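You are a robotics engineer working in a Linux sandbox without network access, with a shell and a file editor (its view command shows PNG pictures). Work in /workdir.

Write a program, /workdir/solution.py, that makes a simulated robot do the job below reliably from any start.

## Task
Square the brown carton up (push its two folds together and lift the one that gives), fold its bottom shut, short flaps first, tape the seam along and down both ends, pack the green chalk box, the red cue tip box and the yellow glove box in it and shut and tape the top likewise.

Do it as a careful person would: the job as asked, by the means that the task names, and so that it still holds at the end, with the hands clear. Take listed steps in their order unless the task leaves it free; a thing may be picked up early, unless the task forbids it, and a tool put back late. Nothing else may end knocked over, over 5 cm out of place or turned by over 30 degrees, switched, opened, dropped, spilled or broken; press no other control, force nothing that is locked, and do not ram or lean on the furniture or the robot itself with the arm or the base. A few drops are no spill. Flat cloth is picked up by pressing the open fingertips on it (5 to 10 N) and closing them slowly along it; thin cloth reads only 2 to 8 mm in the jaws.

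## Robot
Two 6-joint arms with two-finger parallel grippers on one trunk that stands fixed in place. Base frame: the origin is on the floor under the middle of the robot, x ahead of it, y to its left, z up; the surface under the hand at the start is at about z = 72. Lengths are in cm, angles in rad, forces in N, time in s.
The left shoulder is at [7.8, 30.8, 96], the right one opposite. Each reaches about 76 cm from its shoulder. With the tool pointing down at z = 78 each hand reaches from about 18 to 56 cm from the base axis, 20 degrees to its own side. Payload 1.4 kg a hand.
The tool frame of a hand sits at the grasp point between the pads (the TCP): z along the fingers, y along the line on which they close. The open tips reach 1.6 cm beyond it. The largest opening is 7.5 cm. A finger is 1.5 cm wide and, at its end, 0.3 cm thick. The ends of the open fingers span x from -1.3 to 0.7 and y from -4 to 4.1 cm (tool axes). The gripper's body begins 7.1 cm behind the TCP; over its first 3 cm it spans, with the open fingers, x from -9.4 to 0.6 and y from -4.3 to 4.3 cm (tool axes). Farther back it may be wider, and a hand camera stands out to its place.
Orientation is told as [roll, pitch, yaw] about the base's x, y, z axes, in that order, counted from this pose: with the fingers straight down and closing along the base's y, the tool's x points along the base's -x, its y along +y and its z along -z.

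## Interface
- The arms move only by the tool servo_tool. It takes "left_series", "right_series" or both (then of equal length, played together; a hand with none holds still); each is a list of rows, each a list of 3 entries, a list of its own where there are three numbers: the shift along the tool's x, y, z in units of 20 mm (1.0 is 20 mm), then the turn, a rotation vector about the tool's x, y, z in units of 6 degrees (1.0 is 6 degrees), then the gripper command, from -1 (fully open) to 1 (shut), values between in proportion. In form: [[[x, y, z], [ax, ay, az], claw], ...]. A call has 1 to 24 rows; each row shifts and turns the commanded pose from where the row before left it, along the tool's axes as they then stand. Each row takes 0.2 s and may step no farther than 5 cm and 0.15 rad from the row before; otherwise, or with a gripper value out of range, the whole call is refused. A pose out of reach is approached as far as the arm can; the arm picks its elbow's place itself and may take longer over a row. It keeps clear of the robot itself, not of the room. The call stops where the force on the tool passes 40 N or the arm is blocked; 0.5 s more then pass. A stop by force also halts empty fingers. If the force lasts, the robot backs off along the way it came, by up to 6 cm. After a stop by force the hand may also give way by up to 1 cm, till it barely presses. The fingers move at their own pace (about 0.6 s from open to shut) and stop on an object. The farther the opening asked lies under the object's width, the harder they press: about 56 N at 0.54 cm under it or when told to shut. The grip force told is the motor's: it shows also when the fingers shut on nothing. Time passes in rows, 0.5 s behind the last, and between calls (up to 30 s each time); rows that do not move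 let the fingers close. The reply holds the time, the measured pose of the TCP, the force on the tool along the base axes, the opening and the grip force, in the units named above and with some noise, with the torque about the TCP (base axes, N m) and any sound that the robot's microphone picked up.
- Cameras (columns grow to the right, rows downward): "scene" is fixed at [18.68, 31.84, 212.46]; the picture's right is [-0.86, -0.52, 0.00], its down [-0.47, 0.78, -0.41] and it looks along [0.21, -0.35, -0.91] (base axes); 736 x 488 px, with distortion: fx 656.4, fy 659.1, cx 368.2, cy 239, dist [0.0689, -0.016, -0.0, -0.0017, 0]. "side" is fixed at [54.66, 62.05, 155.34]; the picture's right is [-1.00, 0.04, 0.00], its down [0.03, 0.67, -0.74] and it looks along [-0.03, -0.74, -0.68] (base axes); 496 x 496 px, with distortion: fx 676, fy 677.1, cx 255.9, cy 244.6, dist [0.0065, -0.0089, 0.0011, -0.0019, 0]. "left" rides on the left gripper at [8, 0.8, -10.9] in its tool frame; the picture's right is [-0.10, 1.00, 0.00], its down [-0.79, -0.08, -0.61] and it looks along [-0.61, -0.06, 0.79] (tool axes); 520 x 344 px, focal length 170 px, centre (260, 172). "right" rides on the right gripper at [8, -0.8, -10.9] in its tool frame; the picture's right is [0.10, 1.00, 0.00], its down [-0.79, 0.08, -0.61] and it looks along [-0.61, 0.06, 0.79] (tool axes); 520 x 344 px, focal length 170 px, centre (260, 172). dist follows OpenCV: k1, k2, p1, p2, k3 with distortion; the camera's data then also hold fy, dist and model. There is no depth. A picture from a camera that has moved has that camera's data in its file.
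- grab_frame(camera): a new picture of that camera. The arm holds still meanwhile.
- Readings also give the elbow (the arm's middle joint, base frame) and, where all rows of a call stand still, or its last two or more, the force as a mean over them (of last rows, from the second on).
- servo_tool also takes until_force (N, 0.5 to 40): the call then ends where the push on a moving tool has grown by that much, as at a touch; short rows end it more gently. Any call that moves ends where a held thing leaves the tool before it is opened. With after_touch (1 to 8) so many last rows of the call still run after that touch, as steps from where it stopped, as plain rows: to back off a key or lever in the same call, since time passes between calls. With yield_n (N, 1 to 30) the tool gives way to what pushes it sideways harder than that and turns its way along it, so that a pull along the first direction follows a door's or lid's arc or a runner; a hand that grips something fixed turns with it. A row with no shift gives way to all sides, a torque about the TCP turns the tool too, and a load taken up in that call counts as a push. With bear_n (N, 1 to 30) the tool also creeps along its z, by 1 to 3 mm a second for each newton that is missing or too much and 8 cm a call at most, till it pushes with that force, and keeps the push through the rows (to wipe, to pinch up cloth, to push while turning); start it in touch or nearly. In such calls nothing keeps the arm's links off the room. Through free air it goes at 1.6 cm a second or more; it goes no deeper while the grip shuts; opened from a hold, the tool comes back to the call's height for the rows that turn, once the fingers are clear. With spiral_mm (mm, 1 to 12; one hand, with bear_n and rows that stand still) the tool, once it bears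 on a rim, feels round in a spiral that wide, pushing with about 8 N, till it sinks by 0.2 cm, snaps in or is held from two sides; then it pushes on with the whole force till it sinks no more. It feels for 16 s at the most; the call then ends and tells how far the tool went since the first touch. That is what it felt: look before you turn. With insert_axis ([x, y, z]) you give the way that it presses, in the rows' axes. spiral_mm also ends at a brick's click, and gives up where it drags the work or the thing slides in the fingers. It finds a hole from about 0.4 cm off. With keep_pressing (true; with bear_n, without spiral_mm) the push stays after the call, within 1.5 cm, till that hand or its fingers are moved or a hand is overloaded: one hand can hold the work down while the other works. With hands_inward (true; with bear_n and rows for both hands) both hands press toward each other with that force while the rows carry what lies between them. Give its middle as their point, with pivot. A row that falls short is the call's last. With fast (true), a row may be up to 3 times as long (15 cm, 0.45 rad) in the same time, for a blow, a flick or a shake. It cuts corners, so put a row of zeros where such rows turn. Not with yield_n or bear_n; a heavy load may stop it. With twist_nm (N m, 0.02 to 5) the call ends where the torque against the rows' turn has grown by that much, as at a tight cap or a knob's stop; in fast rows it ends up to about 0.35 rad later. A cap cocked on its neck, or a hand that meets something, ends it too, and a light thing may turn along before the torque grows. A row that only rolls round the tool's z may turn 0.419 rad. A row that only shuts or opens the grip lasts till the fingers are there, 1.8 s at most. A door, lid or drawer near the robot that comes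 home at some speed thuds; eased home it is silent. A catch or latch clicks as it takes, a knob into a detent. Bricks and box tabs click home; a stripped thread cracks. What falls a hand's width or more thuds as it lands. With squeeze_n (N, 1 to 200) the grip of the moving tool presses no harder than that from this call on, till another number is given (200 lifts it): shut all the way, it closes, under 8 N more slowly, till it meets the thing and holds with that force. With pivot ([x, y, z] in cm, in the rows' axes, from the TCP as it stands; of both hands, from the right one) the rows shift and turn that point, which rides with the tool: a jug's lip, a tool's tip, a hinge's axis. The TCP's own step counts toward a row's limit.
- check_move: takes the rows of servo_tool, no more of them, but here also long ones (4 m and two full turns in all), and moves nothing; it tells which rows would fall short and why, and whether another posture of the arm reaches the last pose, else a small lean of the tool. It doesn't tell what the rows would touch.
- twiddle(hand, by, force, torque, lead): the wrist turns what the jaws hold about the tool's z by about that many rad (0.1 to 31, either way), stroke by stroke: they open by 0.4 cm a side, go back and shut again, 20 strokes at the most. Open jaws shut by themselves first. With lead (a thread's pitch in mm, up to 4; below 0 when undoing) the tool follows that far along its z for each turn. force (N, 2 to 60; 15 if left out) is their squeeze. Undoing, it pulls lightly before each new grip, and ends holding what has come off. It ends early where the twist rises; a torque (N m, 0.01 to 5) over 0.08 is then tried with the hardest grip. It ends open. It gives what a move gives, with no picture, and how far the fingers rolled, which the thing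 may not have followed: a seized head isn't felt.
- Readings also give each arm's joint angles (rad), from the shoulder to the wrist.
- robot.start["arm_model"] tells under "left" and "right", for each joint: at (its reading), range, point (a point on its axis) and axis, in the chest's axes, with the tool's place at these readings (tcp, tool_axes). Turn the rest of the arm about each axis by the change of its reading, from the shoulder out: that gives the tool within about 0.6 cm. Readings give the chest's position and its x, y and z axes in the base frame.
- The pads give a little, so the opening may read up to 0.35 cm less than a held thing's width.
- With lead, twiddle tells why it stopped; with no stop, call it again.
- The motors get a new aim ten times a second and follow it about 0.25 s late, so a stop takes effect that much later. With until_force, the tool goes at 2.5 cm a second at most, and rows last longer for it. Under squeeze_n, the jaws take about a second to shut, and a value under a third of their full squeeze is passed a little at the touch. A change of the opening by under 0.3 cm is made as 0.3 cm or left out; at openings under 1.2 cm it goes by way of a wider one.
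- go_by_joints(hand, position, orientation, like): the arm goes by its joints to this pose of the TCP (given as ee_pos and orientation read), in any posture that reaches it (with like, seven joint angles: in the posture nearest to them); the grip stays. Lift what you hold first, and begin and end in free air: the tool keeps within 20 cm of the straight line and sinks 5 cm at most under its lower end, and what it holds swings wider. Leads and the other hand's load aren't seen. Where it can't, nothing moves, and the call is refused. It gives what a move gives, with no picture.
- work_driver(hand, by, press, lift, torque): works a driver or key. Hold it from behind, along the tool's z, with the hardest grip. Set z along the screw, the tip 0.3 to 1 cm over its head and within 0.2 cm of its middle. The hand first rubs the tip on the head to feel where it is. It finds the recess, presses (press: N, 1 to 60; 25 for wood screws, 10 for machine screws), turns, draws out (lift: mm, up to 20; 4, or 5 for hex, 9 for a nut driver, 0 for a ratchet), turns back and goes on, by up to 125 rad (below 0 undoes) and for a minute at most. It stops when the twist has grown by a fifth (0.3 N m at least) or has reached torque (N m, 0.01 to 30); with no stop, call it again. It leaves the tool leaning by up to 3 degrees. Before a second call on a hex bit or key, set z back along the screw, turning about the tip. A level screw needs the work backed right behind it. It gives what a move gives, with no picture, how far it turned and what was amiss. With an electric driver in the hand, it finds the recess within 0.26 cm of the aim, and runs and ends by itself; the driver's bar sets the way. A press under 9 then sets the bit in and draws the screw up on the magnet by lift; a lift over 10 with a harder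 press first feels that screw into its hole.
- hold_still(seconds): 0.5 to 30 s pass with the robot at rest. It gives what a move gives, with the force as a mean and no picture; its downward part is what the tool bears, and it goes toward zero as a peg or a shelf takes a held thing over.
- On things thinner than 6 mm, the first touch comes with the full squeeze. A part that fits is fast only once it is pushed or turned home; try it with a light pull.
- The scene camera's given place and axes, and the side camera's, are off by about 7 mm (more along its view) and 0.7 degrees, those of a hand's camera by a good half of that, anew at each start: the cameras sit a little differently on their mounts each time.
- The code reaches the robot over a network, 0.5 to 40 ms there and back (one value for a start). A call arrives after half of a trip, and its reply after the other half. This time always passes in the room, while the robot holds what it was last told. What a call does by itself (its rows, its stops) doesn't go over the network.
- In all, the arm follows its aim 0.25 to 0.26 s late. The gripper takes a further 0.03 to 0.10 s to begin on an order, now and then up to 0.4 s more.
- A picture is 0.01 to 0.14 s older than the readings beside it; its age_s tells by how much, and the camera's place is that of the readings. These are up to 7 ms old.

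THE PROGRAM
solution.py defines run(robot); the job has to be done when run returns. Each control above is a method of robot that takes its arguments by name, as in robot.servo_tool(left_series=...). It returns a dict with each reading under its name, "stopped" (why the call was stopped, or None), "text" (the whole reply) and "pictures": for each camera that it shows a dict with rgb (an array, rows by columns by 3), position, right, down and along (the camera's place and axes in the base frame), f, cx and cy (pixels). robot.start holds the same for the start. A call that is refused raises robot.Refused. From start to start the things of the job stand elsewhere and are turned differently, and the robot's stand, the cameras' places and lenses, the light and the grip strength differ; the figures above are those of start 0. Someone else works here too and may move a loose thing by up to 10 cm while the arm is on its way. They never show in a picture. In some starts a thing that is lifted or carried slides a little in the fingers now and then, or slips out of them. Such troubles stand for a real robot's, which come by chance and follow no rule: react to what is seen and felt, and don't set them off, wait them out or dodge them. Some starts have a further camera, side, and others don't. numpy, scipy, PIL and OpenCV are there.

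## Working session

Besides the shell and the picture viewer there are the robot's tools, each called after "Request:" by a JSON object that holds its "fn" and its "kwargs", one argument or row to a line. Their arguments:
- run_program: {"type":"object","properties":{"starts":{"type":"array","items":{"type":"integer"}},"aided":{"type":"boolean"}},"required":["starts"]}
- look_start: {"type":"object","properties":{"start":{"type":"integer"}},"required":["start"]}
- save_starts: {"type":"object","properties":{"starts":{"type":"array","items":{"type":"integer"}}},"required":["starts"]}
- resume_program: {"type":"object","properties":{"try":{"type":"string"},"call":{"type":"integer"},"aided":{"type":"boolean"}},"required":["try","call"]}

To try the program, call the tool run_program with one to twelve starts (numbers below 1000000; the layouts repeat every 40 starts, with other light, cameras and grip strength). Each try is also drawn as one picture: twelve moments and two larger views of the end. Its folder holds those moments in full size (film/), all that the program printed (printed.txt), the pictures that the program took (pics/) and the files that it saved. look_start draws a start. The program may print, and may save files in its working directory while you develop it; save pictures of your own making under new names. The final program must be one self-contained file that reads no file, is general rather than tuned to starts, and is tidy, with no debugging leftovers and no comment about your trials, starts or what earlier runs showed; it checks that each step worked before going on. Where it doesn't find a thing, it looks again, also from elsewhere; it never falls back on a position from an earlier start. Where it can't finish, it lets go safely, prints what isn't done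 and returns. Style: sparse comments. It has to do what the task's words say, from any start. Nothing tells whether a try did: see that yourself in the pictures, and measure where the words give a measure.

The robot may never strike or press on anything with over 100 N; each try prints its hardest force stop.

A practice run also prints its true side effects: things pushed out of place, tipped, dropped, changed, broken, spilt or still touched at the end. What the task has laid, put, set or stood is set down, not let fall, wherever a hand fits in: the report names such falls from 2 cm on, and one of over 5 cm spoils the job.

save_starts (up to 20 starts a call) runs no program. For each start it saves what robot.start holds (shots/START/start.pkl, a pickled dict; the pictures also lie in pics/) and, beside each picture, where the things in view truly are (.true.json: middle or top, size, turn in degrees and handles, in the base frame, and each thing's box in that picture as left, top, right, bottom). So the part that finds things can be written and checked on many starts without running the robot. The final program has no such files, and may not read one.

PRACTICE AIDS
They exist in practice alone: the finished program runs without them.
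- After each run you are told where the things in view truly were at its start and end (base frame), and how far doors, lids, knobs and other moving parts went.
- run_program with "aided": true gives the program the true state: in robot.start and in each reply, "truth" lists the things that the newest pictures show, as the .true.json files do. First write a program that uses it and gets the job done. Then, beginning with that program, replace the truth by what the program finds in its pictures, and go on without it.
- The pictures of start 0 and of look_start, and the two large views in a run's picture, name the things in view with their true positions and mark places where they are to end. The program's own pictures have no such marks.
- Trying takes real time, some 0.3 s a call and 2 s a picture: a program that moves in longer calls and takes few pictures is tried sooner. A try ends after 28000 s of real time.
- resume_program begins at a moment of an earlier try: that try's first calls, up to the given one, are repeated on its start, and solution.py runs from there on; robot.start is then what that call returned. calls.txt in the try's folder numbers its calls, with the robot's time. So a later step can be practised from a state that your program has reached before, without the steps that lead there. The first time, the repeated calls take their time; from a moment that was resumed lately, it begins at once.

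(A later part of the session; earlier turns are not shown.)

Request:
{"fn": "run_program", "kwargs": {
  "starts": [80,81,82,83,89,90,91,92],
  "aided": true
}}

```text
start 80: the program ran to its end; ended at 569 s after 300 calls; force stops 1, the hardest at 44 N; side effects: none; picture: runs/103_start80/film.png
truly, at the start (base frame, cm): brown carton middle [50.3, -22.5, 72.2], turned -154.0 degrees; green chalk box middle [42.4, 1.7, 73.4], turned 29.0 degrees; brown carton inside top [48.4, -18.5, 79.8], turned -154.0 degrees; red cue tip box middle [56.1, 2.3, 73.5], turned -144.0 degrees; yellow glove box middle [68.5, -4.1, 73.7], turned -32.0 degrees; brown carton back bottom flap middle [33.0, -21.0, 73.1], turned to 0.0 degrees (shut 90.0, open 0.0); brown carton right bottom flap middle [30.0, -22.9, 72.4], turned to -0.0 degrees (shut 90.0, open 0.0); brown carton back wall middle [36.8, -29.0, 73.1], turned to 178.0 degrees (shut 90.0, open 0.0); brown carton back top flap middle [40.7, -37.0, 73.1], turned to 0.0 degrees (shut 90.0, open 0.0); brown carton front bottom flap middle [46.5, -14.5, 72.2], turned to 0.0 degrees (shut 90.0, open 0.0); brown carton left bottom flap middle [49.8, -13.3, 72.8], turned to 0.0 degrees (shut 90.0, open 0.0); brown carton left wall middle [53.5, -21.0, 72.8], turned to 2.0 degrees (shut 90.0, open 0.0); brown carton front top flap middle [54.2, -30.5, 72.2], turned to 0.0 degrees (shut 90.0, open 0.0); brown carton left top flap middle [57.2, -28.6, 72.8], turned to 0.0 degrees (shut 90.0, open 0.0); red tape gun middle [17.5, -49.2, 74.9], turned -21.0 degrees
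truly, at the end (base frame, cm): brown carton middle [37.7, -22.7, 84.6], turned -35.0 degrees; green chalk box middle [48.7, 10.2, 73.4], turned 31.0 degrees; brown carton inside top [42.0, -16.4, 89.1], turned -35.0 degrees; red cue tip box middle [56.1, 2.3, 73.5], turned -144.0 degrees; yellow glove box middle [68.5, -4.1, 73.7], turned -32.0 degrees; brown carton front bottom flap middle [37.6, -22.7, 93.5], turned to -0.3 degrees (shut 90.0, open 0.0); brown carton right bottom flap middle [51.9, -23.4, 93.1], turned to -0.1 degrees (shut 90.0, open 0.0); brown carton back bottom flap middle [47.9, -11.2, 93.5], turned to 0.5 degrees (shut 90.0, open 0.0); brown carton left bottom flap middle [33.5, -10.5, 93.1], turned to -1.4 degrees (shut 90.0, open 0.0); brown carton right wall middle [52.0, -23.3, 84.6], turned to 82.8 degrees (shut 90.0, open 0.0); brown carton back wall middle [47.9, -11.2, 84.6], turned to 97.2 degrees (shut 90.0, open 0.0); brown carton front top flap middle [37.7, -22.7, 75.8], turned to 0.5 degrees (shut 90.0, open 0.0); brown carton left wall middle [33.6, -10.6, 84.6], turned to 82.8 degrees (shut 90.0, open 0.0); brown carton right top flap middle [51.9, -23.4, 76.2], turned to -0.2 degrees (shut 90.0, open 0.0); red tape gun middle [17.5, -49.2, 74.9], turned -21.0 degrees; brown carton back top flap middle [47.8, -11.3, 75.8], turned to 0.9 degrees (shut 90.0, open 0.0)
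truly, parts that move: brown carton back bottom flap turns from 90 (shut) to 0 (open) degrees: 0 at the start, 0 to 4.1 on the way, 0.5 at the end; brown carton right bottom flap turns from 90 (shut) to 0 (open) degrees: -0 at the start, -2 to -0 on the way, -0.1 at the end; brown carton back wall turns from 90 (shut) to 0 (open) degrees: 178 at the start, 45 to 178 on the way, 97.2 at the end; brown carton back top flap turns from 90 (shut) to 0 (open) degrees: 0 at the start, 0 to 6.7 on the way, 0.9 at the end; brown carton front bottom flap turns from 90 (shut) to 0 (open) degrees: 0 at the start, -0.4 to 3.8 on the way, -0.3 at the end; brown carton left bottom flap turns from 90 (shut) to 0 (open) degrees: 0 at the start, -2.5 to 2 on the way, -1.4 at the end; brown carton left wall turns from 90 (shut) to 0 (open) degrees: 2 at the start, 2 to 135 on the way, 82.8 at the end; brown carton front top flap turns from 90 (shut) to 0 (open) degrees: 0 at the start, 0 to 4.7 on the way, 0.5 at the end
Trouble: the folds do not give
Trouble: the folds do not give
Trouble: stopped in row 7 (right hand): the force on the tool passed its limit at 44 N (the readings are from after the stop); the commanded pose is now the measured one
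STOPPED standing it up : it does not get there t564

start 81: the program ran to its end; ended at 1165 s after 622 calls; force stops 0; side effects: none; picture: runs/103_start81/film.png
truly, at the start (base frame, cm): brown carton middle [45.4, -18.8, 72.2], turned -119.0 degrees; green chalk box middle [56.8, 6.6, 73.4], turned -8.0 degrees; brown carton inside top [41.5, -16.7, 79.8], turned -119.0 degrees; red cue tip box middle [64.3, -4.2, 73.5], turned -147.0 degrees; yellow glove box middle [75.7, -15.9, 73.7], turned 136.0 degrees; brown carton back bottom flap middle [30.5, -27.7, 73.1], turned to 0.0 degrees (shut 90.0, open 0.0); brown carton left bottom flap middle [39.6, -11.7, 72.8], turned to 0.0 degrees (shut 90.0, open 0.0); brown carton back wall middle [38.3, -32.0, 73.1], turned to 178.0 degrees (shut 90.0, open 0.0); brown carton front bottom flap middle [37.6, -14.6, 72.2], turned to 0.0 degrees (shut 90.0, open 0.0); brown carton back top flap middle [46.1, -36.2, 73.1], turned to 0.0 degrees (shut 90.0, open 0.0); brown carton left wall middle [47.1, -15.7, 72.8], turned to 2.0 degrees (shut 90.0, open 0.0); red tape gun middle [22.0, -46.0, 74.9], turned -46.0 degrees; brown carton front top flap middle [53.2, -23.1, 72.2], turned to 0.0 degrees (shut 90.0, open 0.0); brown carton left top flap middle [54.6, -19.8, 72.8], turned to 0.0 degrees (shut 90.0, open 0.0)
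truly, at the end (base frame, cm): brown carton middle [38.8, -18.2, 77.2], turned 149.0 degrees; green chalk box middle [46.3, -10.1, 74.0], turned -29.0 degrees; brown carton inside top [42.8, -11.6, 72.8], turned 149.0 degrees; red cue tip box middle [43.1, -15.6, 74.1], turned 150.0 degrees; yellow glove box middle [42.4, -12.0, 77.2], turned -120.0 degrees; brown carton front top flap middle [40.8, -15.0, 82.3], turned to 90.3 degrees (shut 90.0, open 0.0); brown carton left top flap middle [48.8, -15.4, 81.9], turned to 90.0 degrees (shut 90.0, open 0.0); brown carton right top flap middle [36.3, -7.6, 81.9], turned to 90.4 degrees (shut 90.0, open 0.0); brown carton back top flap middle [44.3, -8.0, 82.3], turned to 90.3 degrees (shut 90.0, open 0.0); red tape gun middle [22.1, -45.1, 74.9], turned -65.0 degrees; brown carton left wall middle [52.1, -17.2, 77.2], turned to 87.7 degrees (shut 90.0, open 0.0); brown carton front bottom flap middle [40.8, -15.0, 72.2], turned to 90.0 degrees (shut 90.0, open 0.0); brown carton right wall middle [32.9, -5.7, 77.2], turned to 87.7 degrees (shut 90.0, open 0.0); brown carton left bottom flap middle [48.8, -15.4, 72.5], turned to 89.7 degrees (shut 90.0, open 0.0); brown carton back wall middle [46.2, -4.8, 77.2], turned to 92.3 degrees (shut 90.0, open 0.0); brown carton back bottom flap middle [44.3, -8.0, 72.2], turned to 90.0 degrees (shut 90.0, open 0.0)
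truly, parts that move: brown carton back bottom flap turns from 90 (shut) to 0 (open) degrees: 0 at the start, -1.3 to 90.4 on the way, 90 at the end; brown carton left bottom flap turns from 90 (shut) to 0 (open) degrees: 0 at the start, -1.9 to 157.9 on the way, 89.7 at the end; brown carton back wall turns from 90 (shut) to 0 (open) degrees: 178 at the start, 45 to 178 on the way, 92.3 at the end; brown carton front bottom flap turns from 90 (shut) to 0 (open) degrees: 0 at the start, -0.6 to 90.4 on the way, 90 at the end; brown carton back top flap turns from 90 (shut) to 0 (open) degrees: 0 at the start, 0 to 90.3 on the way, 90.3 at the end; brown carton left wall turns from 90 (shut) to 0 (open) degrees: 2 at the start, 2 to 135 on the way, 87.7 at the end; brown carton front top flap turns from 90 (shut) to 0 (open) degrees: 0 at the start, -0.7 to 90.3 on the way, 90.3 at the end; brown carton left top flap turns from 90 (shut) to 0 (open) degrees: 0 at the start, -0.4 to 144.1 on the way, 90 at the end
Trouble: the arms have no room for it
Trouble: stopped in row 7 (right hand): the arm was blocked (hand on something outside); the commanded pose is now the measured one
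END t1165

start 82: the program ran to its end; ended at 1903 s after 1084 calls; force stops 3, the hardest at 40 N; side effects: none; picture: runs/103_start82/film.png
truly, at the start (base frame, cm): brown carton middle [49.1, -1.1, 72.2], turned -135.0 degrees; green chalk box middle [50.1, 25.5, 73.4], turned 30.0 degrees; brown carton inside top [46.0, 2.1, 79.8], turned -135.0 degrees; red cue tip box middle [65.9, 17.1, 73.5], turned -142.0 degrees; yellow glove box middle [70.9, 5.9, 73.7], turned -83.0 degrees; brown carton back bottom flap middle [32.3, -5.4, 73.1], turned to 0.0 degrees (shut 90.0, open 0.0); brown carton back wall middle [38.5, -11.7, 73.1], turned to 178.0 degrees (shut 90.0, open 0.0); brown carton front bottom flap middle [42.9, 5.2, 72.2], turned to 0.0 degrees (shut 90.0, open 0.0); brown carton left bottom flap middle [45.6, 7.4, 72.8], turned to 0.0 degrees (shut 90.0, open 0.0); red tape gun middle [19.7, -24.6, 74.9], turned -45.0 degrees; brown carton back top flap middle [44.8, -17.9, 73.1], turned to 0.0 degrees (shut 90.0, open 0.0); brown carton left wall middle [51.6, 1.4, 72.8], turned to 2.0 degrees (shut 90.0, open 0.0); brown carton front top flap middle [55.4, -7.3, 72.2], turned to 0.0 degrees (shut 90.0, open 0.0); brown carton left top flap middle [57.6, -4.6, 72.8], turned to 0.0 degrees (shut 90.0, open 0.0)
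truly, at the end (base frame, cm): brown carton middle [50.1, 5.1, 77.2], turned -46.0 degrees; green chalk box middle [49.1, 1.4, 74.0], turned -47.0 degrees; brown carton inside top [44.6, -0.2, 72.8], turned -46.0 degrees; red cue tip box middle [44.6, -2.4, 74.1], turned 141.0 degrees; yellow glove box middle [45.3, -0.1, 77.2], turned -136.0 degrees; brown carton left top flap middle [39.8, 5.0, 81.7], turned to 93.3 degrees (shut 90.0, open 0.0); brown carton left wall middle [37.1, 7.6, 77.3], turned to 87.5 degrees (shut 90.0, open 0.0); brown carton back top flap middle [41.7, -3.9, 84.7], turned to 52.3 degrees (shut 90.0, open 0.0); brown carton front top flap middle [48.0, 3.1, 84.7], turned to 51.8 degrees (shut 90.0, open 0.0); brown carton left bottom flap middle [39.8, 5.0, 72.7], turned to 91.5 degrees (shut 90.0, open 0.0); brown carton right top flap middle [49.9, -5.8, 82.0], turned to 88.7 degrees (shut 90.0, open 0.0); brown carton back wall middle [39.5, -6.0, 77.3], turned to 92.5 degrees (shut 90.0, open 0.0); brown carton front bottom flap middle [47.4, 2.5, 72.2], turned to 89.9 degrees (shut 90.0, open 0.0); red tape gun middle [40.0, -20.6, 74.9], turned -45.0 degrees; brown carton right wall middle [52.6, -8.5, 77.3], turned to 87.5 degrees (shut 90.0, open 0.0); brown carton back bottom flap middle [42.3, -3.3, 72.2], turned to 89.9 degrees (shut 90.0, open 0.0)
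truly, parts that move: brown carton back bottom flap turns from 90 (shut) to 0 (open) degrees: 0 at the start, -1.5 to 90.4 on the way, 89.9 at the end; brown carton back wall turns from 90 (shut) to 0 (open) degrees: 178 at the start, 45 to 178 on the way, 92.5 at the end; brown carton front bottom flap turns from 90 (shut) to 0 (open) degrees: 0 at the start, -0.7 to 90.5 on the way, 89.9 at the end; brown carton left bottom flap turns from 90 (shut) to 0 (open) degrees: 0 at the start, 0 to 158.5 on the way, 91.5 at the end; brown carton back top flap turns from 90 (shut) to 0 (open) degrees: 0 at the start, -3.3 to 90.3 on the way, 52.3 at the end; brown carton left wall turns from 90 (shut) to 0 (open) degrees: 2 at the start, 2 to 135 on the way, 87.5 at the end; brown carton front top flap turns from 90 (shut) to 0 (open) degrees: 0 at the start, 0 to 90.3 on the way, 51.8 at the end; brown carton left top flap turns from 90 (shut) to 0 (open) degrees: 0 at the start, -1 to 155.6 on the way, 93.3 at the end
Trouble: stopped in row 8 (right hand): the force on the tool passed its limit at 40 N (the readings are from after the stop); the commanded pose is now the measured one
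Trouble: the folds do not give
Trouble: the folds do not give
Trouble: stopped in row 16 (left hand): the force on the tool passed its limit at 40 N (the readings are from after the stop); the commanded pose is now the measured one
Trouble: stopped in row 15 (left hand): the force on the tool passed its limit at 40 N (the readings are from after the stop); the commanded pose is now the measured one
Trouble: the folds do not give
Trouble: a flap does not go down
Trouble: the carton has slipped from the fingertips
Trouble: it does not get there
Trouble: it does not get there
Trouble: the arms have no room for it
Trouble: the arms have no room for it
Trouble: the arms have no room for it
Trouble: the arms have no room for it
STOPPED taping its top : the arms have no room for it t1898

start 83: the program ran to its end; ended at 1079 s after 564 calls; force stops 0; side effects: none; picture: runs/103_start83/film.png
truly, at the start (base frame, cm): brown carton middle [43.2, -15.0, 72.2], turned -128.0 degrees; green chalk box middle [35.1, 9.1, 73.4], turned 68.0 degrees; brown carton inside top [39.7, -12.3, 79.8], turned -128.0 degrees; red cue tip box middle [50.9, 2.1, 73.5], turned 148.0 degrees; yellow glove box middle [65.2, -8.0, 73.7], turned 109.0 degrees; brown carton back wall middle [33.9, -26.8, 73.1], turned to 178.0 degrees (shut 90.0, open 0.0); brown carton back bottom flap middle [26.9, -21.3, 73.1], turned to 0.0 degrees (shut 90.0, open 0.0); brown carton back top flap middle [40.8, -32.3, 73.1], turned to 0.0 degrees (shut 90.0, open 0.0); brown carton left wall middle [45.4, -12.3, 72.8], turned to 2.0 degrees (shut 90.0, open 0.0); brown carton front bottom flap middle [36.2, -9.5, 72.2], turned to 0.0 degrees (shut 90.0, open 0.0); brown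 carton front top flap middle [50.2, -20.6, 72.2], turned to 0.0 degrees (shut 90.0, open 0.0); brown carton left bottom flap middle [38.7, -7.0, 72.8], turned to 0.0 degrees (shut 90.0, open 0.0); brown carton left top flap middle [52.0, -17.6, 72.8], turned to 0.0 degrees (shut 90.0, open 0.0); carton leaflet middle [55.9, -42.1, 85.3], turned -136.0 degrees; red tape gun middle [15.5, -43.2, 74.9], turned -37.0 degrees
truly, at the end (base frame, cm): brown carton middle [27.6, -16.8, 77.2], turned 123.0 degrees; green chalk box middle [37.6, -12.4, 74.0], turned 129.0 degrees; brown carton inside top [34.0, -12.6, 72.8], turned 123.0 degrees; red cue tip box middle [32.9, -16.4, 74.1], turned 125.0 degrees; yellow glove box middle [34.4, -11.7, 77.1], turned 34.0 degrees; brown carton left top flap middle [37.8, -18.6, 81.9], turned to 90.0 degrees (shut 90.0, open 0.0); brown carton front top flap middle [30.8, -14.7, 82.3], turned to 90.3 degrees (shut 90.0, open 0.0); brown carton left wall middle [40.0, -21.7, 77.2], turned to 87.7 degrees (shut 90.0, open 0.0); brown carton back top flap middle [36.9, -10.0, 82.3], turned to 90.3 degrees (shut 90.0, open 0.0); brown carton right top flap middle [29.9, -6.1, 81.9], turned to 90.5 degrees (shut 90.0, open 0.0); red tape gun middle [17.6, -42.6, 74.9], turned -48.0 degrees; brown carton left bottom flap middle [37.8, -18.6, 72.5], turned to 89.7 degrees (shut 90.0, open 0.0); carton leaflet middle [56.0, -42.1, 85.3], turned -135.0 degrees; brown carton front bottom flap middle [30.8, -14.7, 72.2], turned to 90.0 degrees (shut 90.0, open 0.0); brown carton right wall middle [27.7, -3.0, 77.2], turned to 87.7 degrees (shut 90.0, open 0.0); brown carton back wall middle [40.1, -7.9, 77.2], turned to 92.3 degrees (shut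 90.0, open 0.0)
truly, parts that move: brown carton back wall turns from 90 (shut) to 0 (open) degrees: 178 at the start, 45 to 178 on the way, 92.3 at the end; brown carton back bottom flap turns from 90 (shut) to 0 (open) degrees: 0 at the start, -1 to 90.4 on the way, 90 at the end; brown carton back top flap turns from 90 (shut) to 0 (open) degrees: 0 at the start, 0 to 90.3 on the way, 90.3 at the end; brown carton left wall turns from 90 (shut) to 0 (open) degrees: 2 at the start, 2 to 135 on the way, 87.7 at the end; brown carton front bottom flap turns from 90 (shut) to 0 (open) degrees: 0 at the start, 0 to 90.4 on the way, 90 at the end; brown carton front top flap turns from 90 (shut) to 0 (open) degrees: 0 at the start, 0 to 90.3 on the way, 90.3 at the end; brown carton left bottom flap turns from 90 (shut) to 0 (open) degrees: 0 at the start, -1.4 to 156.7 on the way, 89.7 at the end; brown carton left top flap turns from 90 (shut) to 0 (open) degrees: 0 at the start, -0.1 to 144 on the way, 90 at the end
END t1079

start 89: the program ran to its end; ended at 1460 s after 792 calls; force stops 0; side effects: none; picture: runs/103_start89/film.png
truly, at the start (base frame, cm): brown carton middle [33.9, -9.4, 72.2], turned -118.0 degrees; green chalk box middle [40.8, 8.0, 73.4], turned -42.0 degrees; brown carton inside top [30.0, -7.3, 79.8], turned -118.0 degrees; red cue tip box middle [50.2, 14.4, 73.5], turned -81.0 degrees; yellow glove box middle [60.1, -1.4, 73.7], turned 89.0 degrees; brown carton left bottom flap middle [28.0, -2.4, 72.8], turned to 0.0 degrees (shut 90.0, open 0.0); brown carton left wall middle [35.5, -6.3, 72.8], turned to 2.0 degrees (shut 90.0, open 0.0); brown carton front bottom flap middle [26.0, -5.3, 72.2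], turned to 0.0 degrees (shut 90.0, open 0.0); brown carton back wall middle [27.0, -22.7, 73.1], turned to 178.0 degrees (shut 90.0, open 0.0); brown carton back bottom flap middle [19.1, -18.6, 73.1], turned to 0.0 degrees (shut 90.0, open 0.0); brown carton back top flap middle [34.8, -26.8, 73.1], turned to 0.0 degrees (shut 90.0, open 0.0); brown carton left top flap middle [43.1, -10.2, 72.8], turned to 0.0 degrees (shut 90.0, open 0.0); brown carton front top flap middle [41.8, -13.5, 72.2], turned to 0.0 degrees (shut 90.0, open 0.0); carton leaflet middle [56.7, -34.4, 85.3], turned -142.0 degrees; red tape gun middle [16.6, -47.3, 74.9], turned -46.0 degrees
truly, at the end (base frame, cm): brown carton middle [33.7, -11.9, 77.2], turned 135.0 degrees; green chalk box middle [42.8, -6.2, 74.1], turned -43.0 degrees; brown carton inside top [39.1, -6.4, 72.8], turned 135.0 degrees; red cue tip box middle [37.6, -9.9, 74.1], turned -42.0 degrees; yellow glove box middle [38.8, -6.7, 77.2], turned -130.0 degrees; brown carton right top flap middle [33.7, -0.9, 81.7], turned to 93.7 degrees (shut 90.0, open 0.0); brown carton front top flap middle [36.4, -9.2, 82.3], turned to 90.3 degrees (shut 90.0, open 0.0); brown carton left top flap middle [44.1, -11.5, 81.9], turned to 90.1 degrees (shut 90.0, open 0.0); brown carton back top flap middle [41.4, -3.2, 82.3], turned to 90.3 degrees (shut 90.0, open 0.0); brown carton right wall middle [30.9, 1.6, 77.2], turned to 87.5 degrees (shut 90.0, open 0.0); carton leaflet middle [56.9, -34.9, 85.3], turned -143.0 degrees; brown carton left wall middle [46.9, -14.0, 77.2], turned to 87.5 degrees (shut 90.0, open 0.0); brown carton back wall middle [44.1, -0.5, 77.2], turned to 92.5 degrees (shut 90.0, open 0.0); red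 tape gun middle [17.6, -46.8, 74.9], turned -46.0 degrees; brown carton left bottom flap middle [44.1, -11.5, 72.5], turned to 89.7 degrees (shut 90.0, open 0.0); brown carton front bottom flap middle [36.4, -9.2, 72.2], turned to 90.0 degrees (shut 90.0, open 0.0)
truly, parts that move: brown carton left bottom flap turns from 90 (shut) to 0 (open) degrees: 0 at the start, -6.7 to 158.3 on the way, 89.7 at the end; brown carton left wall turns from 90 (shut) to 0 (open) degrees: 2 at the start, 2 to 135 on the way, 87.5 at the end; brown carton front bottom flap turns from 90 (shut) to 0 (open) degrees: 0 at the start, -0.1 to 90.5 on the way, 90 at the end; brown carton back wall turns from 90 (shut) to 0 (open) degrees: 178 at the start, 45 to 178 on the way, 92.5 at the end; brown carton back bottom flap turns from 90 (shut) to 0 (open) degrees: 0 at the start, -1.2 to 90.5 on the way, 90 at the end; brown carton back top flap turns from 90 (shut) to 0 (open) degrees: 0 at the start, 0 to 90.3 on the way, 90.3 at the end; brown carton left top flap turns from 90 (shut) to 0 (open) degrees: 0 at the start, -0.2 to 146.7 on the way, 90.1 at the end; brown carton front top flap turns from 90 (shut) to 0 (open) degrees: 0 at the start, -0.5 to 90.3 on the way, 90.3 at the end
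Trouble: the folds do not give
Trouble: the folds do not give
Trouble: the folds do not give
Trouble: a flap does not go down
Trouble: a flap does not go down
Trouble: a flap does not go down
Trouble: a flap does not go down
END t1460

start 90: the program ran to its end; ended at 1376 s after 732 calls; force stops 0; side effects: none; picture: runs/103_start90/film.png
truly, at the start (base frame, cm): brown carton middle [50.4, -13.1, 72.2], turned -128.0 degrees; green chalk box middle [60.7, 7.2, 73.4], turned 60.0 degrees; brown carton inside top [46.8, -10.4, 79.8], turned -128.0 degrees; red cue tip box middle [54.9, 15.9, 73.5], turned -138.0 degrees; yellow glove box middle [68.1, -2.9, 73.7], turned 166.0 degrees; brown carton back bottom flap middle [34.1, -19.4, 73.1], turned to 0.0 degrees (shut 90.0, open 0.0); brown carton right bottom flap middle [32.2, -22.4, 72.4], turned to -0.0 degrees (shut 90.0, open 0.0); brown carton back wall middle [41.1, -24.9, 73.1], turned to 178.0 degrees (shut 90.0, open 0.0); brown carton front bottom flap middle [43.4, -7.6, 72.2], turned to 0.0 degrees (shut 90.0, open 0.0); brown carton left bottom flap middle [45.8, -5.1, 72.8], turned to 0.0 degrees (shut 90.0, open 0.0); brown carton back top flap middle [48.1, -30.4, 73.1], turned to 0.0 degrees (shut 90.0, open 0.0); brown carton left wall middle [52.5, -10.4, 72.8], turned to 2.0 degrees (shut 90.0, open 0.0); brown carton front top flap middle [57.3, -18.6, 72.2], turned to 0.0 degrees (shut 90.0, open 0.0); brown carton left top flap middle [59.2, -15.6, 72.8], turned to 0.0 degrees (shut 90.0, open 0.0); red tape gun middle [28.0, -43.5, 74.9], turned -37.0 degrees
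truly, at the end (base frame, cm): brown carton middle [33.3, -9.9, 77.2], turned -27.0 degrees; green chalk box middle [30.1, -15.8, 74.1], turned -35.0 degrees; brown carton inside top [29.7, -16.7, 72.8], turned -27.0 degrees; red cue tip box middle [29.1, -22.0, 74.1], turned 153.0 degrees; yellow glove box middle [30.0, -18.1, 77.3], turned -117.0 degrees; brown carton back top flap middle [28.6, -20.5, 82.3], turned to 90.3 degrees (shut 90.0, open 0.0); brown carton right top flap middle [36.5, -20.4, 81.8], turned to 92.0 degrees (shut 90.0, open 0.0); brown carton front top flap middle [31.5, -13.3, 82.3], turned to 90.1 degrees (shut 90.0, open 0.0); brown carton back wall middle [26.8, -23.9, 77.2], turned to 92.6 degrees (shut 90.0, open 0.0); brown carton right wall middle [40.0, -22.0, 77.2], turned to 87.4 degrees (shut 90.0, open 0.0); brown carton left top flap middle [23.5, -13.4, 81.6], turned to 94.2 degrees (shut 90.0, open 0.0); red tape gun middle [28.7, -42.8, 74.9], turned -43.0 degrees; brown carton back bottom flap middle [28.6, -20.5, 72.2], turned to 90.1 degrees (shut 90.0, open 0.0); brown carton left wall middle [20.1, -11.8, 77.2], turned to 87.4 degrees (shut 90.0, open 0.0); brown carton front bottom flap middle [31.5, -13.3, 72.2], turned to 90.1 degrees (shut 90.0, open 0.0); brown carton left bottom flap middle [23.6, -13.4, 72.6], turned to 89.8 degrees (shut 90.0, open 0.0)
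truly, parts that move: brown carton back bottom flap turns from 90 (shut) to 0 (open) degrees: 0 at the start, -3 to 90.3 on the way, 90.1 at the end; brown carton right bottom flap turns from 90 (shut) to 0 (open) degrees: -0 at the start, -0.9 to 152.2 on the way, 89.7 at the end; brown carton back wall turns from 90 (shut) to 0 (open) degrees: 178 at the start, 45 to 178 on the way, 92.6 at the end; brown carton front bottom flap turns from 90 (shut) to 0 (open) degrees: 0 at the start, -1.5 to 90.4 on the way, 90.1 at the end; brown carton left bottom flap turns from 90 (shut) to 0 (open) degrees: 0 at the start, 0 to 153.6 on the way, 89.8 at the end; brown carton back top flap turns from 90 (shut) to 0 (open) degrees: 0 at the start, -4.4 to 90.4 on the way, 90.3 at the end; brown carton left wall turns from 90 (shut) to 0 (open) degrees: 2 at the start, 2 to 135 on the way, 87.4 at the end; brown carton front top flap turns from 90 (shut) to 0 (open) degrees: 0 at the start, 0 to 90.4 on the way, 90.1 at the end
Trouble: the green box has not gone in
Trouble: the fingers do not get over an end wall
END t1376

start 91: the program ran to its end; ended at 1810 s after 1006 calls; force stops 0; side effects: none; picture: runs/103_start91/film.png
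truly, at the start (base frame, cm): brown carton middle [42.1, -15.2, 72.2], turned -135.0 degrees; green chalk box middle [47.4, 15.3, 73.4], turned -54.0 degrees; brown carton inside top [38.9, -12.0, 79.8], turned -135.0 degrees; red cue tip box middle [55.6, 9.1, 73.5], turned 52.0 degrees; yellow glove box middle [67.4, -4.5, 73.7], turned -157.0 degrees; brown carton back bottom flap middle [25.2, -19.5, 73.1], turned to 0.0 degrees (shut 90.0, open 0.0); brown carton back wall middle [31.5, -25.8, 73.1], turned to 178.0 degrees (shut 90.0, open 0.0); brown carton right bottom flap middle [23.0, -22.3, 72.4], turned to -0.0 degrees (shut 90.0, open 0.0); brown carton front bottom flap middle [35.8, -8.9, 72.2], turned to 0.0 degrees (shut 90.0, open 0.0); brown carton left bottom flap middle [38.6, -6.7, 72.8], turned to 0.0 degrees (shut 90.0, open 0.0); brown carton back top flap middle [37.8, -32.1, 73.1], turned to 0.0 degrees (shut 90.0, open 0.0); brown carton left wall middle [44.6, -12.7, 72.8], turned to 2.0 degrees (shut 90.0, open 0.0); brown carton front top flap middle [48.4, -21.5, 72.2], turned to 0.0 degrees (shut 90.0, open 0.0); brown carton left top flap middle [50.6, -18.7, 72.8], turned to 0.0 degrees (shut 90.0, open 0.0); red tape gun middle [12.6, -38.8, 74.9], turned -45.0 degrees
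truly, at the end (base frame, cm): brown carton middle [49.9, 15.5, 82.0], turned 36.0 degrees; green chalk box middle [38.8, -7.0, 73.4], turned -42.0 degrees; brown carton inside top [56.2, 10.8, 77.9], turned 36.0 degrees; red cue tip box middle [39.0, -15.5, 73.5], turned -54.0 degrees; yellow glove box middle [26.1, -18.4, 73.7], turned -106.0 degrees; brown carton front top flap middle [46.5, 12.7, 89.7], turned to 1.5 degrees (shut 90.0, open 0.0); brown carton left top flap middle [43.5, 1.1, 83.7], turned to 0.2 degrees (shut 90.0, open 0.0); brown carton back top flap middle [55.0, 2.3, 89.2], turned to 29.0 degrees (shut 90.0, open 0.0); brown carton right top flap middle [59.2, 12.6, 94.9], turned to -1.2 degrees (shut 90.0, open 0.0); brown carton left wall middle [46.7, 3.8, 76.4], turned to 88.5 degrees (shut 90.0, open 0.0); brown carton right wall middle [62.5, 15.2, 87.5], turned to 88.5 degrees (shut 90.0, open 0.0); brown carton front bottom flap middle [54.1, 14.1, 77.5], turned to 90.2 degrees (shut 90.0, open 0.0); brown carton back wall middle [59.3, 3.4, 81.8], turned to 91.5 degrees (shut 90.0, open 0.0); brown carton left bottom flap middle [51.2, 7.2, 74.2], turned to 89.9 degrees (shut 90.0, open 0.0); brown carton right bottom flap middle [61.6, 14.6, 81.5], turned to 90.0 degrees (shut 90.0, open 0.0); brown carton back bottom flap middle [59.0, 8.1, 77.5], turned to 90.0 degrees (shut 90.0, open 0.0)
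truly, parts that move: brown carton back bottom flap turns from 90 (shut) to 0 (open) degrees: 0 at the start, -0.9 to 90.4 on the way, 90 at the end; brown carton back wall turns from 90 (shut) to 0 (open) degrees: 178 at the start, 45 to 178 on the way, 91.5 at the end; brown carton right bottom flap turns from 90 (shut) to 0 (open) degrees: -0 at the start, -4.4 to 160.2 on the way, 90 at the end; brown carton front bottom flap turns from 90 (shut) to 0 (open) degrees: 0 at the start, -2.3 to 90.4 on the way, 90.2 at the end; brown carton left bottom flap turns from 90 (shut) to 0 (open) degrees: 0 at the start, -4.6 to 148.8 on the way, 89.9 at the end; brown carton back top flap turns from 90 (shut) to 0 (open) degrees: 0 at the start, -0.3 to 34.8 on the way, 29 at the end; brown carton left wall turns from 90 (shut) to 0 (open) degrees: 2 at the start, 2 to 135 on the way, 88.5 at the end; brown carton front top flap turns from 90 (shut) to 0 (open) degrees: 0 at the start, -1.7 to 11.2 on the way, 1.5 at the end
Trouble: the folds do not give
Trouble: the folds do not give
Trouble: the folds do not give
Trouble: it does not get there
Trouble: the carton has slipped from the fingertips
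Trouble: stopped in row 6 (left hand): the arm was blocked (hand on something outside); the commanded pose is now the measured one
Trouble: the green box has not gone in
Trouble: the green box has not gone in
Trouble: the green box has not gone in
Trouble: the carton is not to be seen
Trouble: the fingers have not closed on the yellow box
Trouble: stopped in row 5 (right hand): the held thing left the tool; the commanded pose is now the measured one
Trouble: the fingers have not closed on the yellow box
Trouble: stopped in row 5 (right hand): the held thing left the tool; the commanded pose is now the measured one
Trouble: the carton is not to be seen
Trouble: the carton is not to be seen
STOPPED folding its top shut : the carton is not to be seen t1804

start 92: the program ran to its end; ended at 1314 s after 693 calls; force stops 0; side effects: none; picture: runs/103_start92/film.png
truly, at the start (base frame, cm): brown carton middle [50.7, -24.5, 72.2], turned -129.0 degrees; green chalk box middle [44.9, 6.0, 73.4], turned -14.0 degrees; brown carton inside top [47.2, -21.8, 79.8], turned -129.0 degrees; red cue tip box middle [55.8, -3.5, 73.5], turned 178.0 degrees; yellow glove box middle [67.4, -12.7, 73.7], turned 166.0 degrees; brown carton back bottom flap middle [34.4, -30.7, 73.1], turned to 0.0 degrees (shut 90.0, open 0.0); brown carton back wall middle [41.3, -36.2, 73.1], turned to 178.0 degrees (shut 90.0, open 0.0); brown carton front bottom flap middle [43.8, -19.0, 72.2], turned to 0.0 degrees (shut 90.0, open 0.0); brown carton left bottom flap middle [46.3, -16.5, 72.8], turned to 0.0 degrees (shut 90.0, open 0.0); red tape gun middle [16.6, -44.2, 74.9], turned -40.0 degrees; brown carton left wall middle [52.9, -21.8, 72.8], turned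 to 2.0 degrees (shut 90.0, open 0.0); brown carton back top flap middle [48.2, -41.8, 73.1], turned to 0.0 degrees (shut 90.0, open 0.0); brown carton front top flap middle [57.6, -30.1, 72.2], turned to 0.0 degrees (shut 90.0, open 0.0); brown carton left top flap middle [59.5, -27.1, 72.8], turned to 0.0 degrees (shut 90.0, open 0.0); carton leaflet middle [65.7, -44.1, 85.3], turned -126.0 degrees
truly, at the end (base frame, cm): brown carton middle [35.3, -12.5, 77.2], turned 142.0 degrees; green chalk box middle [43.6, -5.3, 74.0], turned -35.0 degrees; brown carton inside top [40.0, -6.5, 72.8], turned 142.0 degrees; red cue tip box middle [39.7, -10.3, 74.1], turned 142.0 degrees; yellow glove box middle [41.4, -5.8, 77.2], turned -129.0 degrees; brown carton right top flap middle [34.1, -1.7, 81.9], turned to 90.4 degrees (shut 90.0, open 0.0); brown carton front top flap middle [37.6, -9.5, 82.3], turned to 90.3 degrees (shut 90.0, open 0.0); brown carton back top flap middle [42.0, -3.1, 82.3], turned to 90.3 degrees (shut 90.0, open 0.0); brown carton right wall middle [31.0, 0.5, 77.2], turned to 88.2 degrees (shut 90.0, open 0.0); brown carton left top flap middle [45.6, -10.9, 81.9], turned to 90.0 degrees (shut 90.0, open 0.0); red tape gun middle [17.9, -43.5, 74.9], turned -55.0 degrees; brown carton back wall middle [44.4, -0.1, 77.2], turned to 91.8 degrees (shut 90.0, open 0.0); brown carton left wall middle [48.7, -13.2, 77.2], turned to 88.2 degrees (shut 90.0, open 0.0); brown carton front bottom flap middle [37.6, -9.5, 72.2], turned to 90.0 degrees (shut 90.0, open 0.0); brown carton back bottom flap middle [42.0, -3.1, 72.2], turned to 90.0 degrees (shut 90.0, open 0.0); brown carton left bottom flap middle [45.6, -10.9, 72.5], turned to 89.7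 degrees (shut 90.0, open 0.0)
truly, parts that move: brown carton back bottom flap turns from 90 (shut) to 0 (open) degrees: 0 at the start, -0.9 to 90.4 on the way, 90 at the end; brown carton back wall turns from 90 (shut) to 0 (open) degrees: 178 at the start, 45 to 178 on the way, 91.8 at the end; brown carton front bottom flap turns from 90 (shut) to 0 (open) degrees: 0 at the start, -2 to 90.4 on the way, 90 at the end; brown carton left bottom flap turns from 90 (shut) to 0 (open) degrees: 0 at the start, -2.7 to 150.7 on the way, 89.7 at the end; brown carton left wall turns from 90 (shut) to 0 (open) degrees: 2 at the start, 2 to 135 on the way, 88.2 at the end; brown carton back top flap turns from 90 (shut) to 0 (open) degrees: 0 at the start, -1.8 to 90.3 on the way, 90.3 at the end; brown carton front top flap turns from 90 (shut) to 0 (open) degrees: 0 at the start, -3.5 to 90.3 on the way, 90.3 at the end; brown carton left top flap turns from 90 (shut) to 0 (open) degrees: 0 at the start, 0 to 138 on the way, 90 at the end
END t1314
```

```bash
cd /workdir; cat /tmp/dry_a.txt | cut -c1-260; cat dev/tr.sh; dev/tr.sh 103_start80 0 | cut -c1-190 | sed -n 1,70p
```

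```text
4 ok t1002 pics183 cpu93  
5 ok t950 pics159 cpu59 packig:-0.6 
8 FAIL 4 taping its bottom: it does not get there t620 pics234 cpu298 .0 nudgi:3.0 !_not_get_there nudgi:3.0 nudgi:3.0 nudgi:3.0 nudgi:3.0 nudgi:3.0 nudgi:3.0 nudgi:3.0 !_not_get_there nudgi:3.0 nudgi:3.0 nudgi:3.0 nudgi:3.0 nudgi:3.0 nudgi:3.0 nudgi:3.0 !_not
14 FAIL 4 taping its bottom: it does not get there t764 pics246 cpu88 .9 nudgi:2.9 !_not_get_there nudgi:2.9 nudgi:2.9 nudgi:2.9 nudgi:2.9 nudgi:2.9 nudgi:2.9 nudgi:2.9 !_not_get_there nudgi:2.9 nudgi:2.9 nudgi:2.9 nudgi:2.9 nudgi:2.9 nudgi:2.9 nudgi:2.9 !_not
16 FAIL 2 standing it up: it does not get there t304 pics60 cpu235 dragg:3.0 squar:1.1 overf:0.7 slidiy:2.8 stand:1.1 shift:3.0 shift:3.0 shift:3.0 shift:3.0 shift:3.0 
23 FAIL 8 packing the yellow box: the arms have no room for it t550 pics93 cpu73 rf:1.5 stand:1.0 short:2.2 long:2.8 long:2.7 nudgi:3.0 takin:2.5 tapin:1.8 rolli:3.0 rolli:2.6 packig:1.9 packir:1.9 slidiy:-1.3 !no_room_for_it slidiy:-1.3 !no_room_for_it slidiy
30 FAIL 2 standing it up: it does not get there t233 pics60 cpu67 dragg:3.0 squar:0.6 overf:0.5 slidig:3.0 stand:1.9 shift:3.0 shift:3.0 shift:3.0 shift:3.0 shift:3.0 
#!/bin/bash
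# tr.sh RUN [from call] [pattern to drop]: condensed trace
cd /workdir; for d in runs/$1*; do echo "== $d"; awk -v n=${2:-53} '$1+0>=n' $d/trace.txt | grep -v "  find\| done \| ACT ${3:-\|  see}" | sed 's/ cpu[0-9.]*//; s/hand out of reach, approached as far as the arm can/OOR/; s/; the commanded pose is now the measured one//; s/ @ .*//; s/the arm would meet//; s/  */ /g' | cut -c1-150; done
== runs/103_start80
 0 0 STEP 0 finding the things
 54 88 corner [51.4 21.3 72.0] [-45.1] offsets [-0.1 0.5 0.3 1.2 0.9 -1.2] [-0.2 0.2 0.2 3.9 -2.5 0.8] fixed 5
 54 88 STEP 1 squaring the carton up
 54 88 plan sliding left room2.7
 67 137 plan dragging left right room3.0
 83 168 plan dragging left right room3.0
 97 204 plan squaring left right room0.7
 112 235 TROUBLE the folds do not give
 123 249 plan squaring left right room1.0
 138 281 TROUBLE the folds do not give
 149 296 plan dragging left right room3.0
 163 323 plan squaring left right room0.3
 176 348 ! [('stopped', 'stopped in row 7 (right hand): the force on the tool passed its limit at 44 N (the readings are from after the stop)')]
 176 348 TROUBLE stopped in row 7 (right hand): the force on the tool passed its limit at 44 N (the readings are from after the stop)
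 189 368 plan overfolding left right room1.8
 206 410 STEP 2 standing it up
 206 410 plan standing_up left room0.9
 222 441 hyp Standing [40.0 -16.4 144.5 -5.4 -0.0 -0.0 0.0 -0.0] f0.95/2.2 s2179
 222 441 hyp Lying [38.4 -19.0 -132.2 96.6] f0.68/2.9 s1883
 222 441 plan shifting right room3.0
 237 466 plan shifting right room3.0
 252 490 plan shifting right room3.0
 267 515 plan shifting right room3.0
 282 540 plan shifting right room3.0
 297 564 STOPPED it does not get there
```

```bash
cd /workdir; dev/tr.sh 103_start80 189 '\|XX' | cut -c1-170 | grep -v "plan\|==" | head -20; cat dev/sq2.py; cat dev/mv.py
```

```text
 189 368 see carton off6.2 [43.4 -18.3 -124.7 54.0] err [-0.1 -0.1 0.3 -1.0] tilt0 f0.95/3.0 f0.95/3.0
 195 379 see carton off0.4 [43.3 -18.6 -124.9 57.1] err [-0.2 -0.4 0.1 2.1] tilt0 f0.93/1.5
 206 410 see carton off0.3 [43.5 -18.3 -125.0 91.4] err [0.0 -0.1 -0.0 1.1] tilt0 f0.97/2.4
 206 410 STEP 2 standing it up
 210 414 see carton off0.1 [43.5 -18.4 -125.1 91.0] err [-0.0 -0.2 -0.1 0.7] tilt0 f0.93/2.3
 222 441 see carton off1.3 [40.0 -16.4 144.6 -5.4 -0.0 -0.0 0.0 -0.0] err [-0.1 -0.3 1.6 -0.6 1.5 0.2 -0.5 -0.0] z12.6 tilt90 f0.95/2.2
 222 441 hyp Standing [40.0 -16.4 144.5 -5.4 -0.0 -0.0 0.0 -0.0] f0.95/2.2 s2179
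 222 441 hyp Lying [38.4 -19.0 -132.2 96.6] f0.68/2.9 s1883
 226 447 see carton off0.6 [40.1 -16.3 143.1 -5.3 -0.0 0.0 0.0 -0.0] err [0.0 -0.2 0.1 -0.5 1.5 0.2 -0.5 -0.0] z12.6 tilt90 f0.90/2.2
 237 466 see carton off1.1 [42.8 -17.5 145.9 -7.8 0.0 0.0 0.0 -0.0] err [-0.3 -0.4 0.9 0.1 1.4 0.2 -0.5 0.4] z12.6 tilt90 f0.96/2.2
 241 471 see carton off0.5 [43.0 -17.4 144.8 -9.4 0.0 0.0 0.0 -0.0] err [-0.0 -0.3 -0.2 -1.5 1.4 0.2 -0.5 0.4] z12.6 tilt90 f0.88/2.3
 252 490 see carton off0.9 [42.7 -17.4 145.8 -6.8 0.0 0.0 0.0 -0.0] err [-0.2 -0.4 0.8 -0.5 1.4 0.2 -0.5 0.2] z12.6 tilt90 f0.96/2.1
 256 496 see carton off0.4 [42.8 -17.2 145.2 -7.3 0.0 0.0 0.0 -0.0] err [-0.0 -0.3 0.2 -1.0 1.4 0.2 -0.5 0.2] z12.6 tilt90 f0.89/2.3
 267 515 see carton off0.9 [42.6 -17.4 145.9 -6.2 0.0 0.0 0.0 -0.1] err [-0.2 -0.4 0.9 -0.4 1.4 0.2 -0.5 0.0] z12.6 tilt90 f0.96/2.2
 271 520 see carton off0.5 [42.8 -17.2 145.0 -7.2 0.0 0.0 0.0 -0.1] err [0.0 -0.2 -0.0 -1.4 1.4 0.2 -0.5 0.0] z12.6 tilt90 f0.90/2.3
 282 540 see carton off1.2 [43.0 -17.5 145.8 -7.7 0.0 0.1 0.0 -0.1] err [-0.2 -0.4 0.8 -0.6 1.4 0.3 -0.5 0.1] z12.6 tilt90 f0.96/2.2
 286 545 see carton off0.4 [43.1 -17.3 145.0 -8.2 0.0 0.1 0.0 -0.1] err [-0.0 -0.2 -0.0 -1.1 1.4 0.3 -0.5 0.1] z12.6 tilt90 f0.90/2.3
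 297 564 see carton off0.9 [42.6 -17.3 146.2 -7.2 0.0 0.1 0.1 -0.1] err [-0.2 -0.4 1.2 -0.6 1.4 0.2 -0.4 0.2] z12.6 tilt90 f0.96/2.2
 297 564 STOPPED it does not get there
"""sq2.py runs...: every squaring attempt; forces (along, up) wanted and read at the first squeeze and at the hold"""
from an import *
import re,sys
for run in sys.argv[1:]:
    L=rlog(run); tr=open(f'/workdir/runs/{run}/trace.txt').read().split('\n'); G_=glances(run)
    for k,l in enumerate(tr):
        if 'ACT squaring' not in l: continue
        a=int(l.split()[0]); e_=next(m for m in tr[k+1:] if 'done' in m or 'TROUBLE' in m); b=int(e_.split()[0]); g=G_[max(n for n in G_ if n<=a)]
        f=g['T']['brown carton']; A=spin(2,f['yaw']*DEG); after=G_[min(n for n in G_ if n>b)]['T']['brown carton back wall']['now']
        S=[(e[0],e[2]) for e in L if e[1]=='state' and a<e[0]<=b]; C={e[0]:e[3] for e in L if e[1]=='servo_tool'}; out=[]
        for n,s in S[3:6]:
            out.append(' '.join('%s %3.0f>%3.0f,%3.0f'%(h[0],s[h][3][:3]@A[:,0],-vec(*C[n][h+'_force'])@A[:,0],-C[n][h+'_force'][2]) for h in s))
        print(run[9:],a,'%3.0f'%(180-after),' | '.join(out))
"""mv.py RUN first last: each call's end pose, error, force, opening"""
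import sys; from rlog import *
G=src(); globals().update(G)
L=rlog(sys.argv[1]); a,b=int(sys.argv[2]),int(sys.argv[3]); rd={}
for n,kind,k,r in L:
    if kind=='glance': OFFSET.update(k['OFFSET']); SHIFT.update(k['SHIFT'])
    if kind=='servo_tool': rd=r; rows=max(len(v) for kk,v in k.items() if 'series' in kk)
    if a<=n<=b and kind=='state':
        for h,(aim,sent,drag,w,ang,wt) in k.items():
            if sys.argv[4:] and h!=sys.argv[4]: continue
            g,c=chain(h,aim),chain(h,ang); f=lambda v:' '.join('%.1f'%x for x in v)
            print(n,h[0],'r%d'%rows,'aim',f(g.P),'off',f(c.P-g.P),'z',' '.join('%.2f'%x for x in g.R[:,2]),'x',' '.join('%.2f'%x for x in g.R[:,0]),'F',f(w[:3]),'read',' '.join('%.0f'%x for x in rd[h+'_force']),'o%.1f'%rd[h+'_opening'])
```

```bash
cd /workdir; dev/py dev/mv.py 103_start80 227 249 right | cut -c1-130; grep -h "see carton" runs/103_start*/trace.txt | head -0; for s in 81 82 83 89 90 91 92; do echo -n "$s: "; awk '/STEP 2/{f=1} /STEP 3/{f=0} f' runs/103_start$s/trace.txt | grep "see carton.* z12\|ACT" | sed -E 's/.*ACT (.....).*/\1/; s/.*off[0-9.]* \[[^ ]* [^ ]* [^ ]* ([^ ]*) .*err \[[^ ]* [^ ]* [^ ]* ([^ ]*) .*/\1(\2)/' | tr '\n' ' '; echo; done
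```

```text
227 r r4 aim 35.2 -22.2 95.7 off -0.1 -0.1 -0.1 z 0.21 -0.15 -0.97 x -0.79 0.56 -0.26 F 0.0 0.0 0.0 read -0 2 3 o4.5
228 r r7 aim 35.2 -22.2 95.7 off 0.2 -0.1 -0.1 z 0.21 -0.15 -0.97 x -0.79 0.56 -0.26 F 0.0 0.0 0.0 read 0 1 5 o0.3
229 r r4 aim 34.1 -20.4 95.7 off 0.1 -0.3 0.0 z 0.21 -0.15 -0.97 x -0.79 0.55 -0.26 F 0.0 0.0 0.0 read 6 2 3 o0.3
230 r r11 aim 38.6 -23.6 95.7 off -0.1 0.1 -0.0 z 0.21 -0.15 -0.97 x -0.79 0.55 -0.26 F 0.0 0.0 0.0 read -6 -0 -3 o0.3
231 r r4 aim 38.6 -23.6 95.7 off 0.1 0.2 0.0 z 0.21 -0.15 -0.97 x -0.79 0.55 -0.26 F 0.0 0.0 0.0 read -7 -1 -3 o3.5
232 r r5 aim 37.5 -22.8 102.5 off -0.0 0.2 -0.2 z 0.21 -0.15 -0.97 x -0.79 0.55 -0.26 F 0.0 0.0 0.0 read -1 -2 -4 o3.5
234 r r20 aim 35.9 -33.0 97.0 off 0.1 -0.1 -0.1 z 0.25 0.66 -0.71 x 0.61 0.46 0.65 F 0.0 0.0 0.0 read 5 -4 0 o7.5
238 r r21 aim 37.1 -22.7 100.5 off 0.1 -0.0 -0.0 z 0.21 -0.15 -0.97 x -0.80 0.54 -0.26 F 0.0 0.0 0.0 read 1 -0 3 o4.5
242 r r4 aim 38.2 -23.4 95.7 off -0.2 -0.2 -0.1 z 0.21 -0.15 -0.97 x -0.80 0.54 -0.26 F 0.0 0.0 0.0 read -1 1 3 o4.5
243 r r7 aim 38.2 -23.4 95.7 off 0.1 -0.1 -0.1 z 0.21 -0.15 -0.97 x -0.80 0.54 -0.26 F 0.0 0.0 0.0 read 0 2 4 o0.3
244 r r8 aim 34.1 -20.4 95.7 off 0.1 -0.2 0.0 z 0.21 -0.15 -0.97 x -0.79 0.55 -0.26 F 0.0 0.0 0.0 read 5 1 3 o0.3
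245 r r11 aim 38.6 -23.6 95.7 off -0.0 0.2 0.0 z 0.21 -0.15 -0.97 x -0.79 0.55 -0.26 F 0.0 0.0 0.0 read -7 0 -3 o0.3
246 r r4 aim 38.6 -23.6 95.7 off 0.1 0.1 0.0 z 0.21 -0.15 -0.97 x -0.79 0.55 -0.26 F 0.0 0.0 0.0 read -7 -1 -2 o3.5
247 r r5 aim 37.5 -22.8 102.5 off -0.0 0.2 -0.2 z 0.21 -0.15 -0.97 x -0.79 0.55 -0.26 F 0.0 0.0 0.0 read -2 -2 -5 o3.5
249 r r20 aim 35.9 -33.0 97.0 off -0.0 -0.1 -0.1 z 0.25 0.66 -0.71 x 0.61 0.46 0.65 F 0.0 0.0 0.0 read 5 -4 1 o7.5
81: stand -1.5(0.4) 
82: stand -5.6(-0.1) -5.9(-0.4) shift -5.1(-0.6) 
83: stand -6.0(-1.0) slidi -6.1(-1.1) shift -1.9(0.0) 
89: stand -3.4(0.3) 
90: stand -3.2(-1.4) -2.1(-0.3) shift -6.5(-1.5) -6.8(-1.8) shift -6.4(-1.4) -6.4(-1.4) shift -7.2(-0.8) -8.0(-1.7) shift -7.8(-1.5) -8.5(-2.2) shift -5.5(-1.0) 
91: stand -5.5(-1.4) 
92: slidi stand -1.6(-0.4) -4.4(-3.1) shift -3.1(-1.0) -3.1(-1.0) shift -6.1(-0.5) -4.1(1.4) shift -7.1(-0.5) -5.3(1.3) shift -5.6(-0.6) 
```

```bash
cd /workdir; for d in runs/103_start* runs/094_start*; do echo -n "${d#runs/}: "; grep -A4 "done overfolding" $d/trace.txt | grep -m1 "see carton" | sed -E 's/.*off[0-9.]* \[[^ ]* [^ ]* [^ ]* ([^ ]*)\] err \[[^ ]* [^ ]* [^ ]* ([^ ]*)\].*/\1(\2)/' | tr '\n' ' '; grep -m1 "ACT standing_up" -B3 $d/trace.txt | grep plan | tail -1 | awk '{printf "%s ",$5}'; grep -A4 "done standing_up" $d/trace.txt | grep -m1 "see carton" | sed -E 's/.*off[0-9.]* \[[^ ]* [^ ]* [^ ]* ([^ ]*) .*err \[[^ ]* [^ ]* [^ ]* ([^ ]*) .*/\1(\2)/'; done
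```

```text
103_start80: 91.4(1.1) left -5.4(-0.6)
103_start81: 92.4(2.3) left -1.5(0.4)
103_start82: 92.0(2.0) right -5.6(-0.1)
103_start83: 90.7(0.7) left -6.0(-1.0)
103_start89: 91.1(0.8) left -3.4(0.3)
103_start90: 92.0(1.9) right -3.2(-1.4)
103_start91: 90.7(0.6) left -5.5(-1.4)
103_start92: 90.8(0.6) left -1.6(-0.4)
094_start41: 90.2(0.9) right  126   270   see carton None [42.0 -13.1 180.4 0.0 0.0 0.0 0.0 0.0] err [-14.2 8.4 -69.6 70.0 0.0 0.0 0.0 nan] z7.8 tilt0 f0.52/2.5 f0.52/2.6 cpu1.4
094_start45: 90.2(-0.1) left -5.2(-0.8)
094_start46: 90.9(0.6) right -2.1(-0.1)
094_start47: 90.5(0.8) right -4.0(1.0)
094_start50: 91.1(1.2) right  245   480   see carton None [42.4 -15.6 179.3 0.0 0.0 0.0 0.0 0.0] err [-13.7 0.0 -75.7 165.0 0.0 -0.1 -1.6 nan] z7.8 tilt0 f0.56/2.4 f0.54/2.4 cpu1.4
094_start57: 89.0(-0.7) right -1.7(0.1)
094_start63: 90.1(0.9) right -2.9(-0.2)
```

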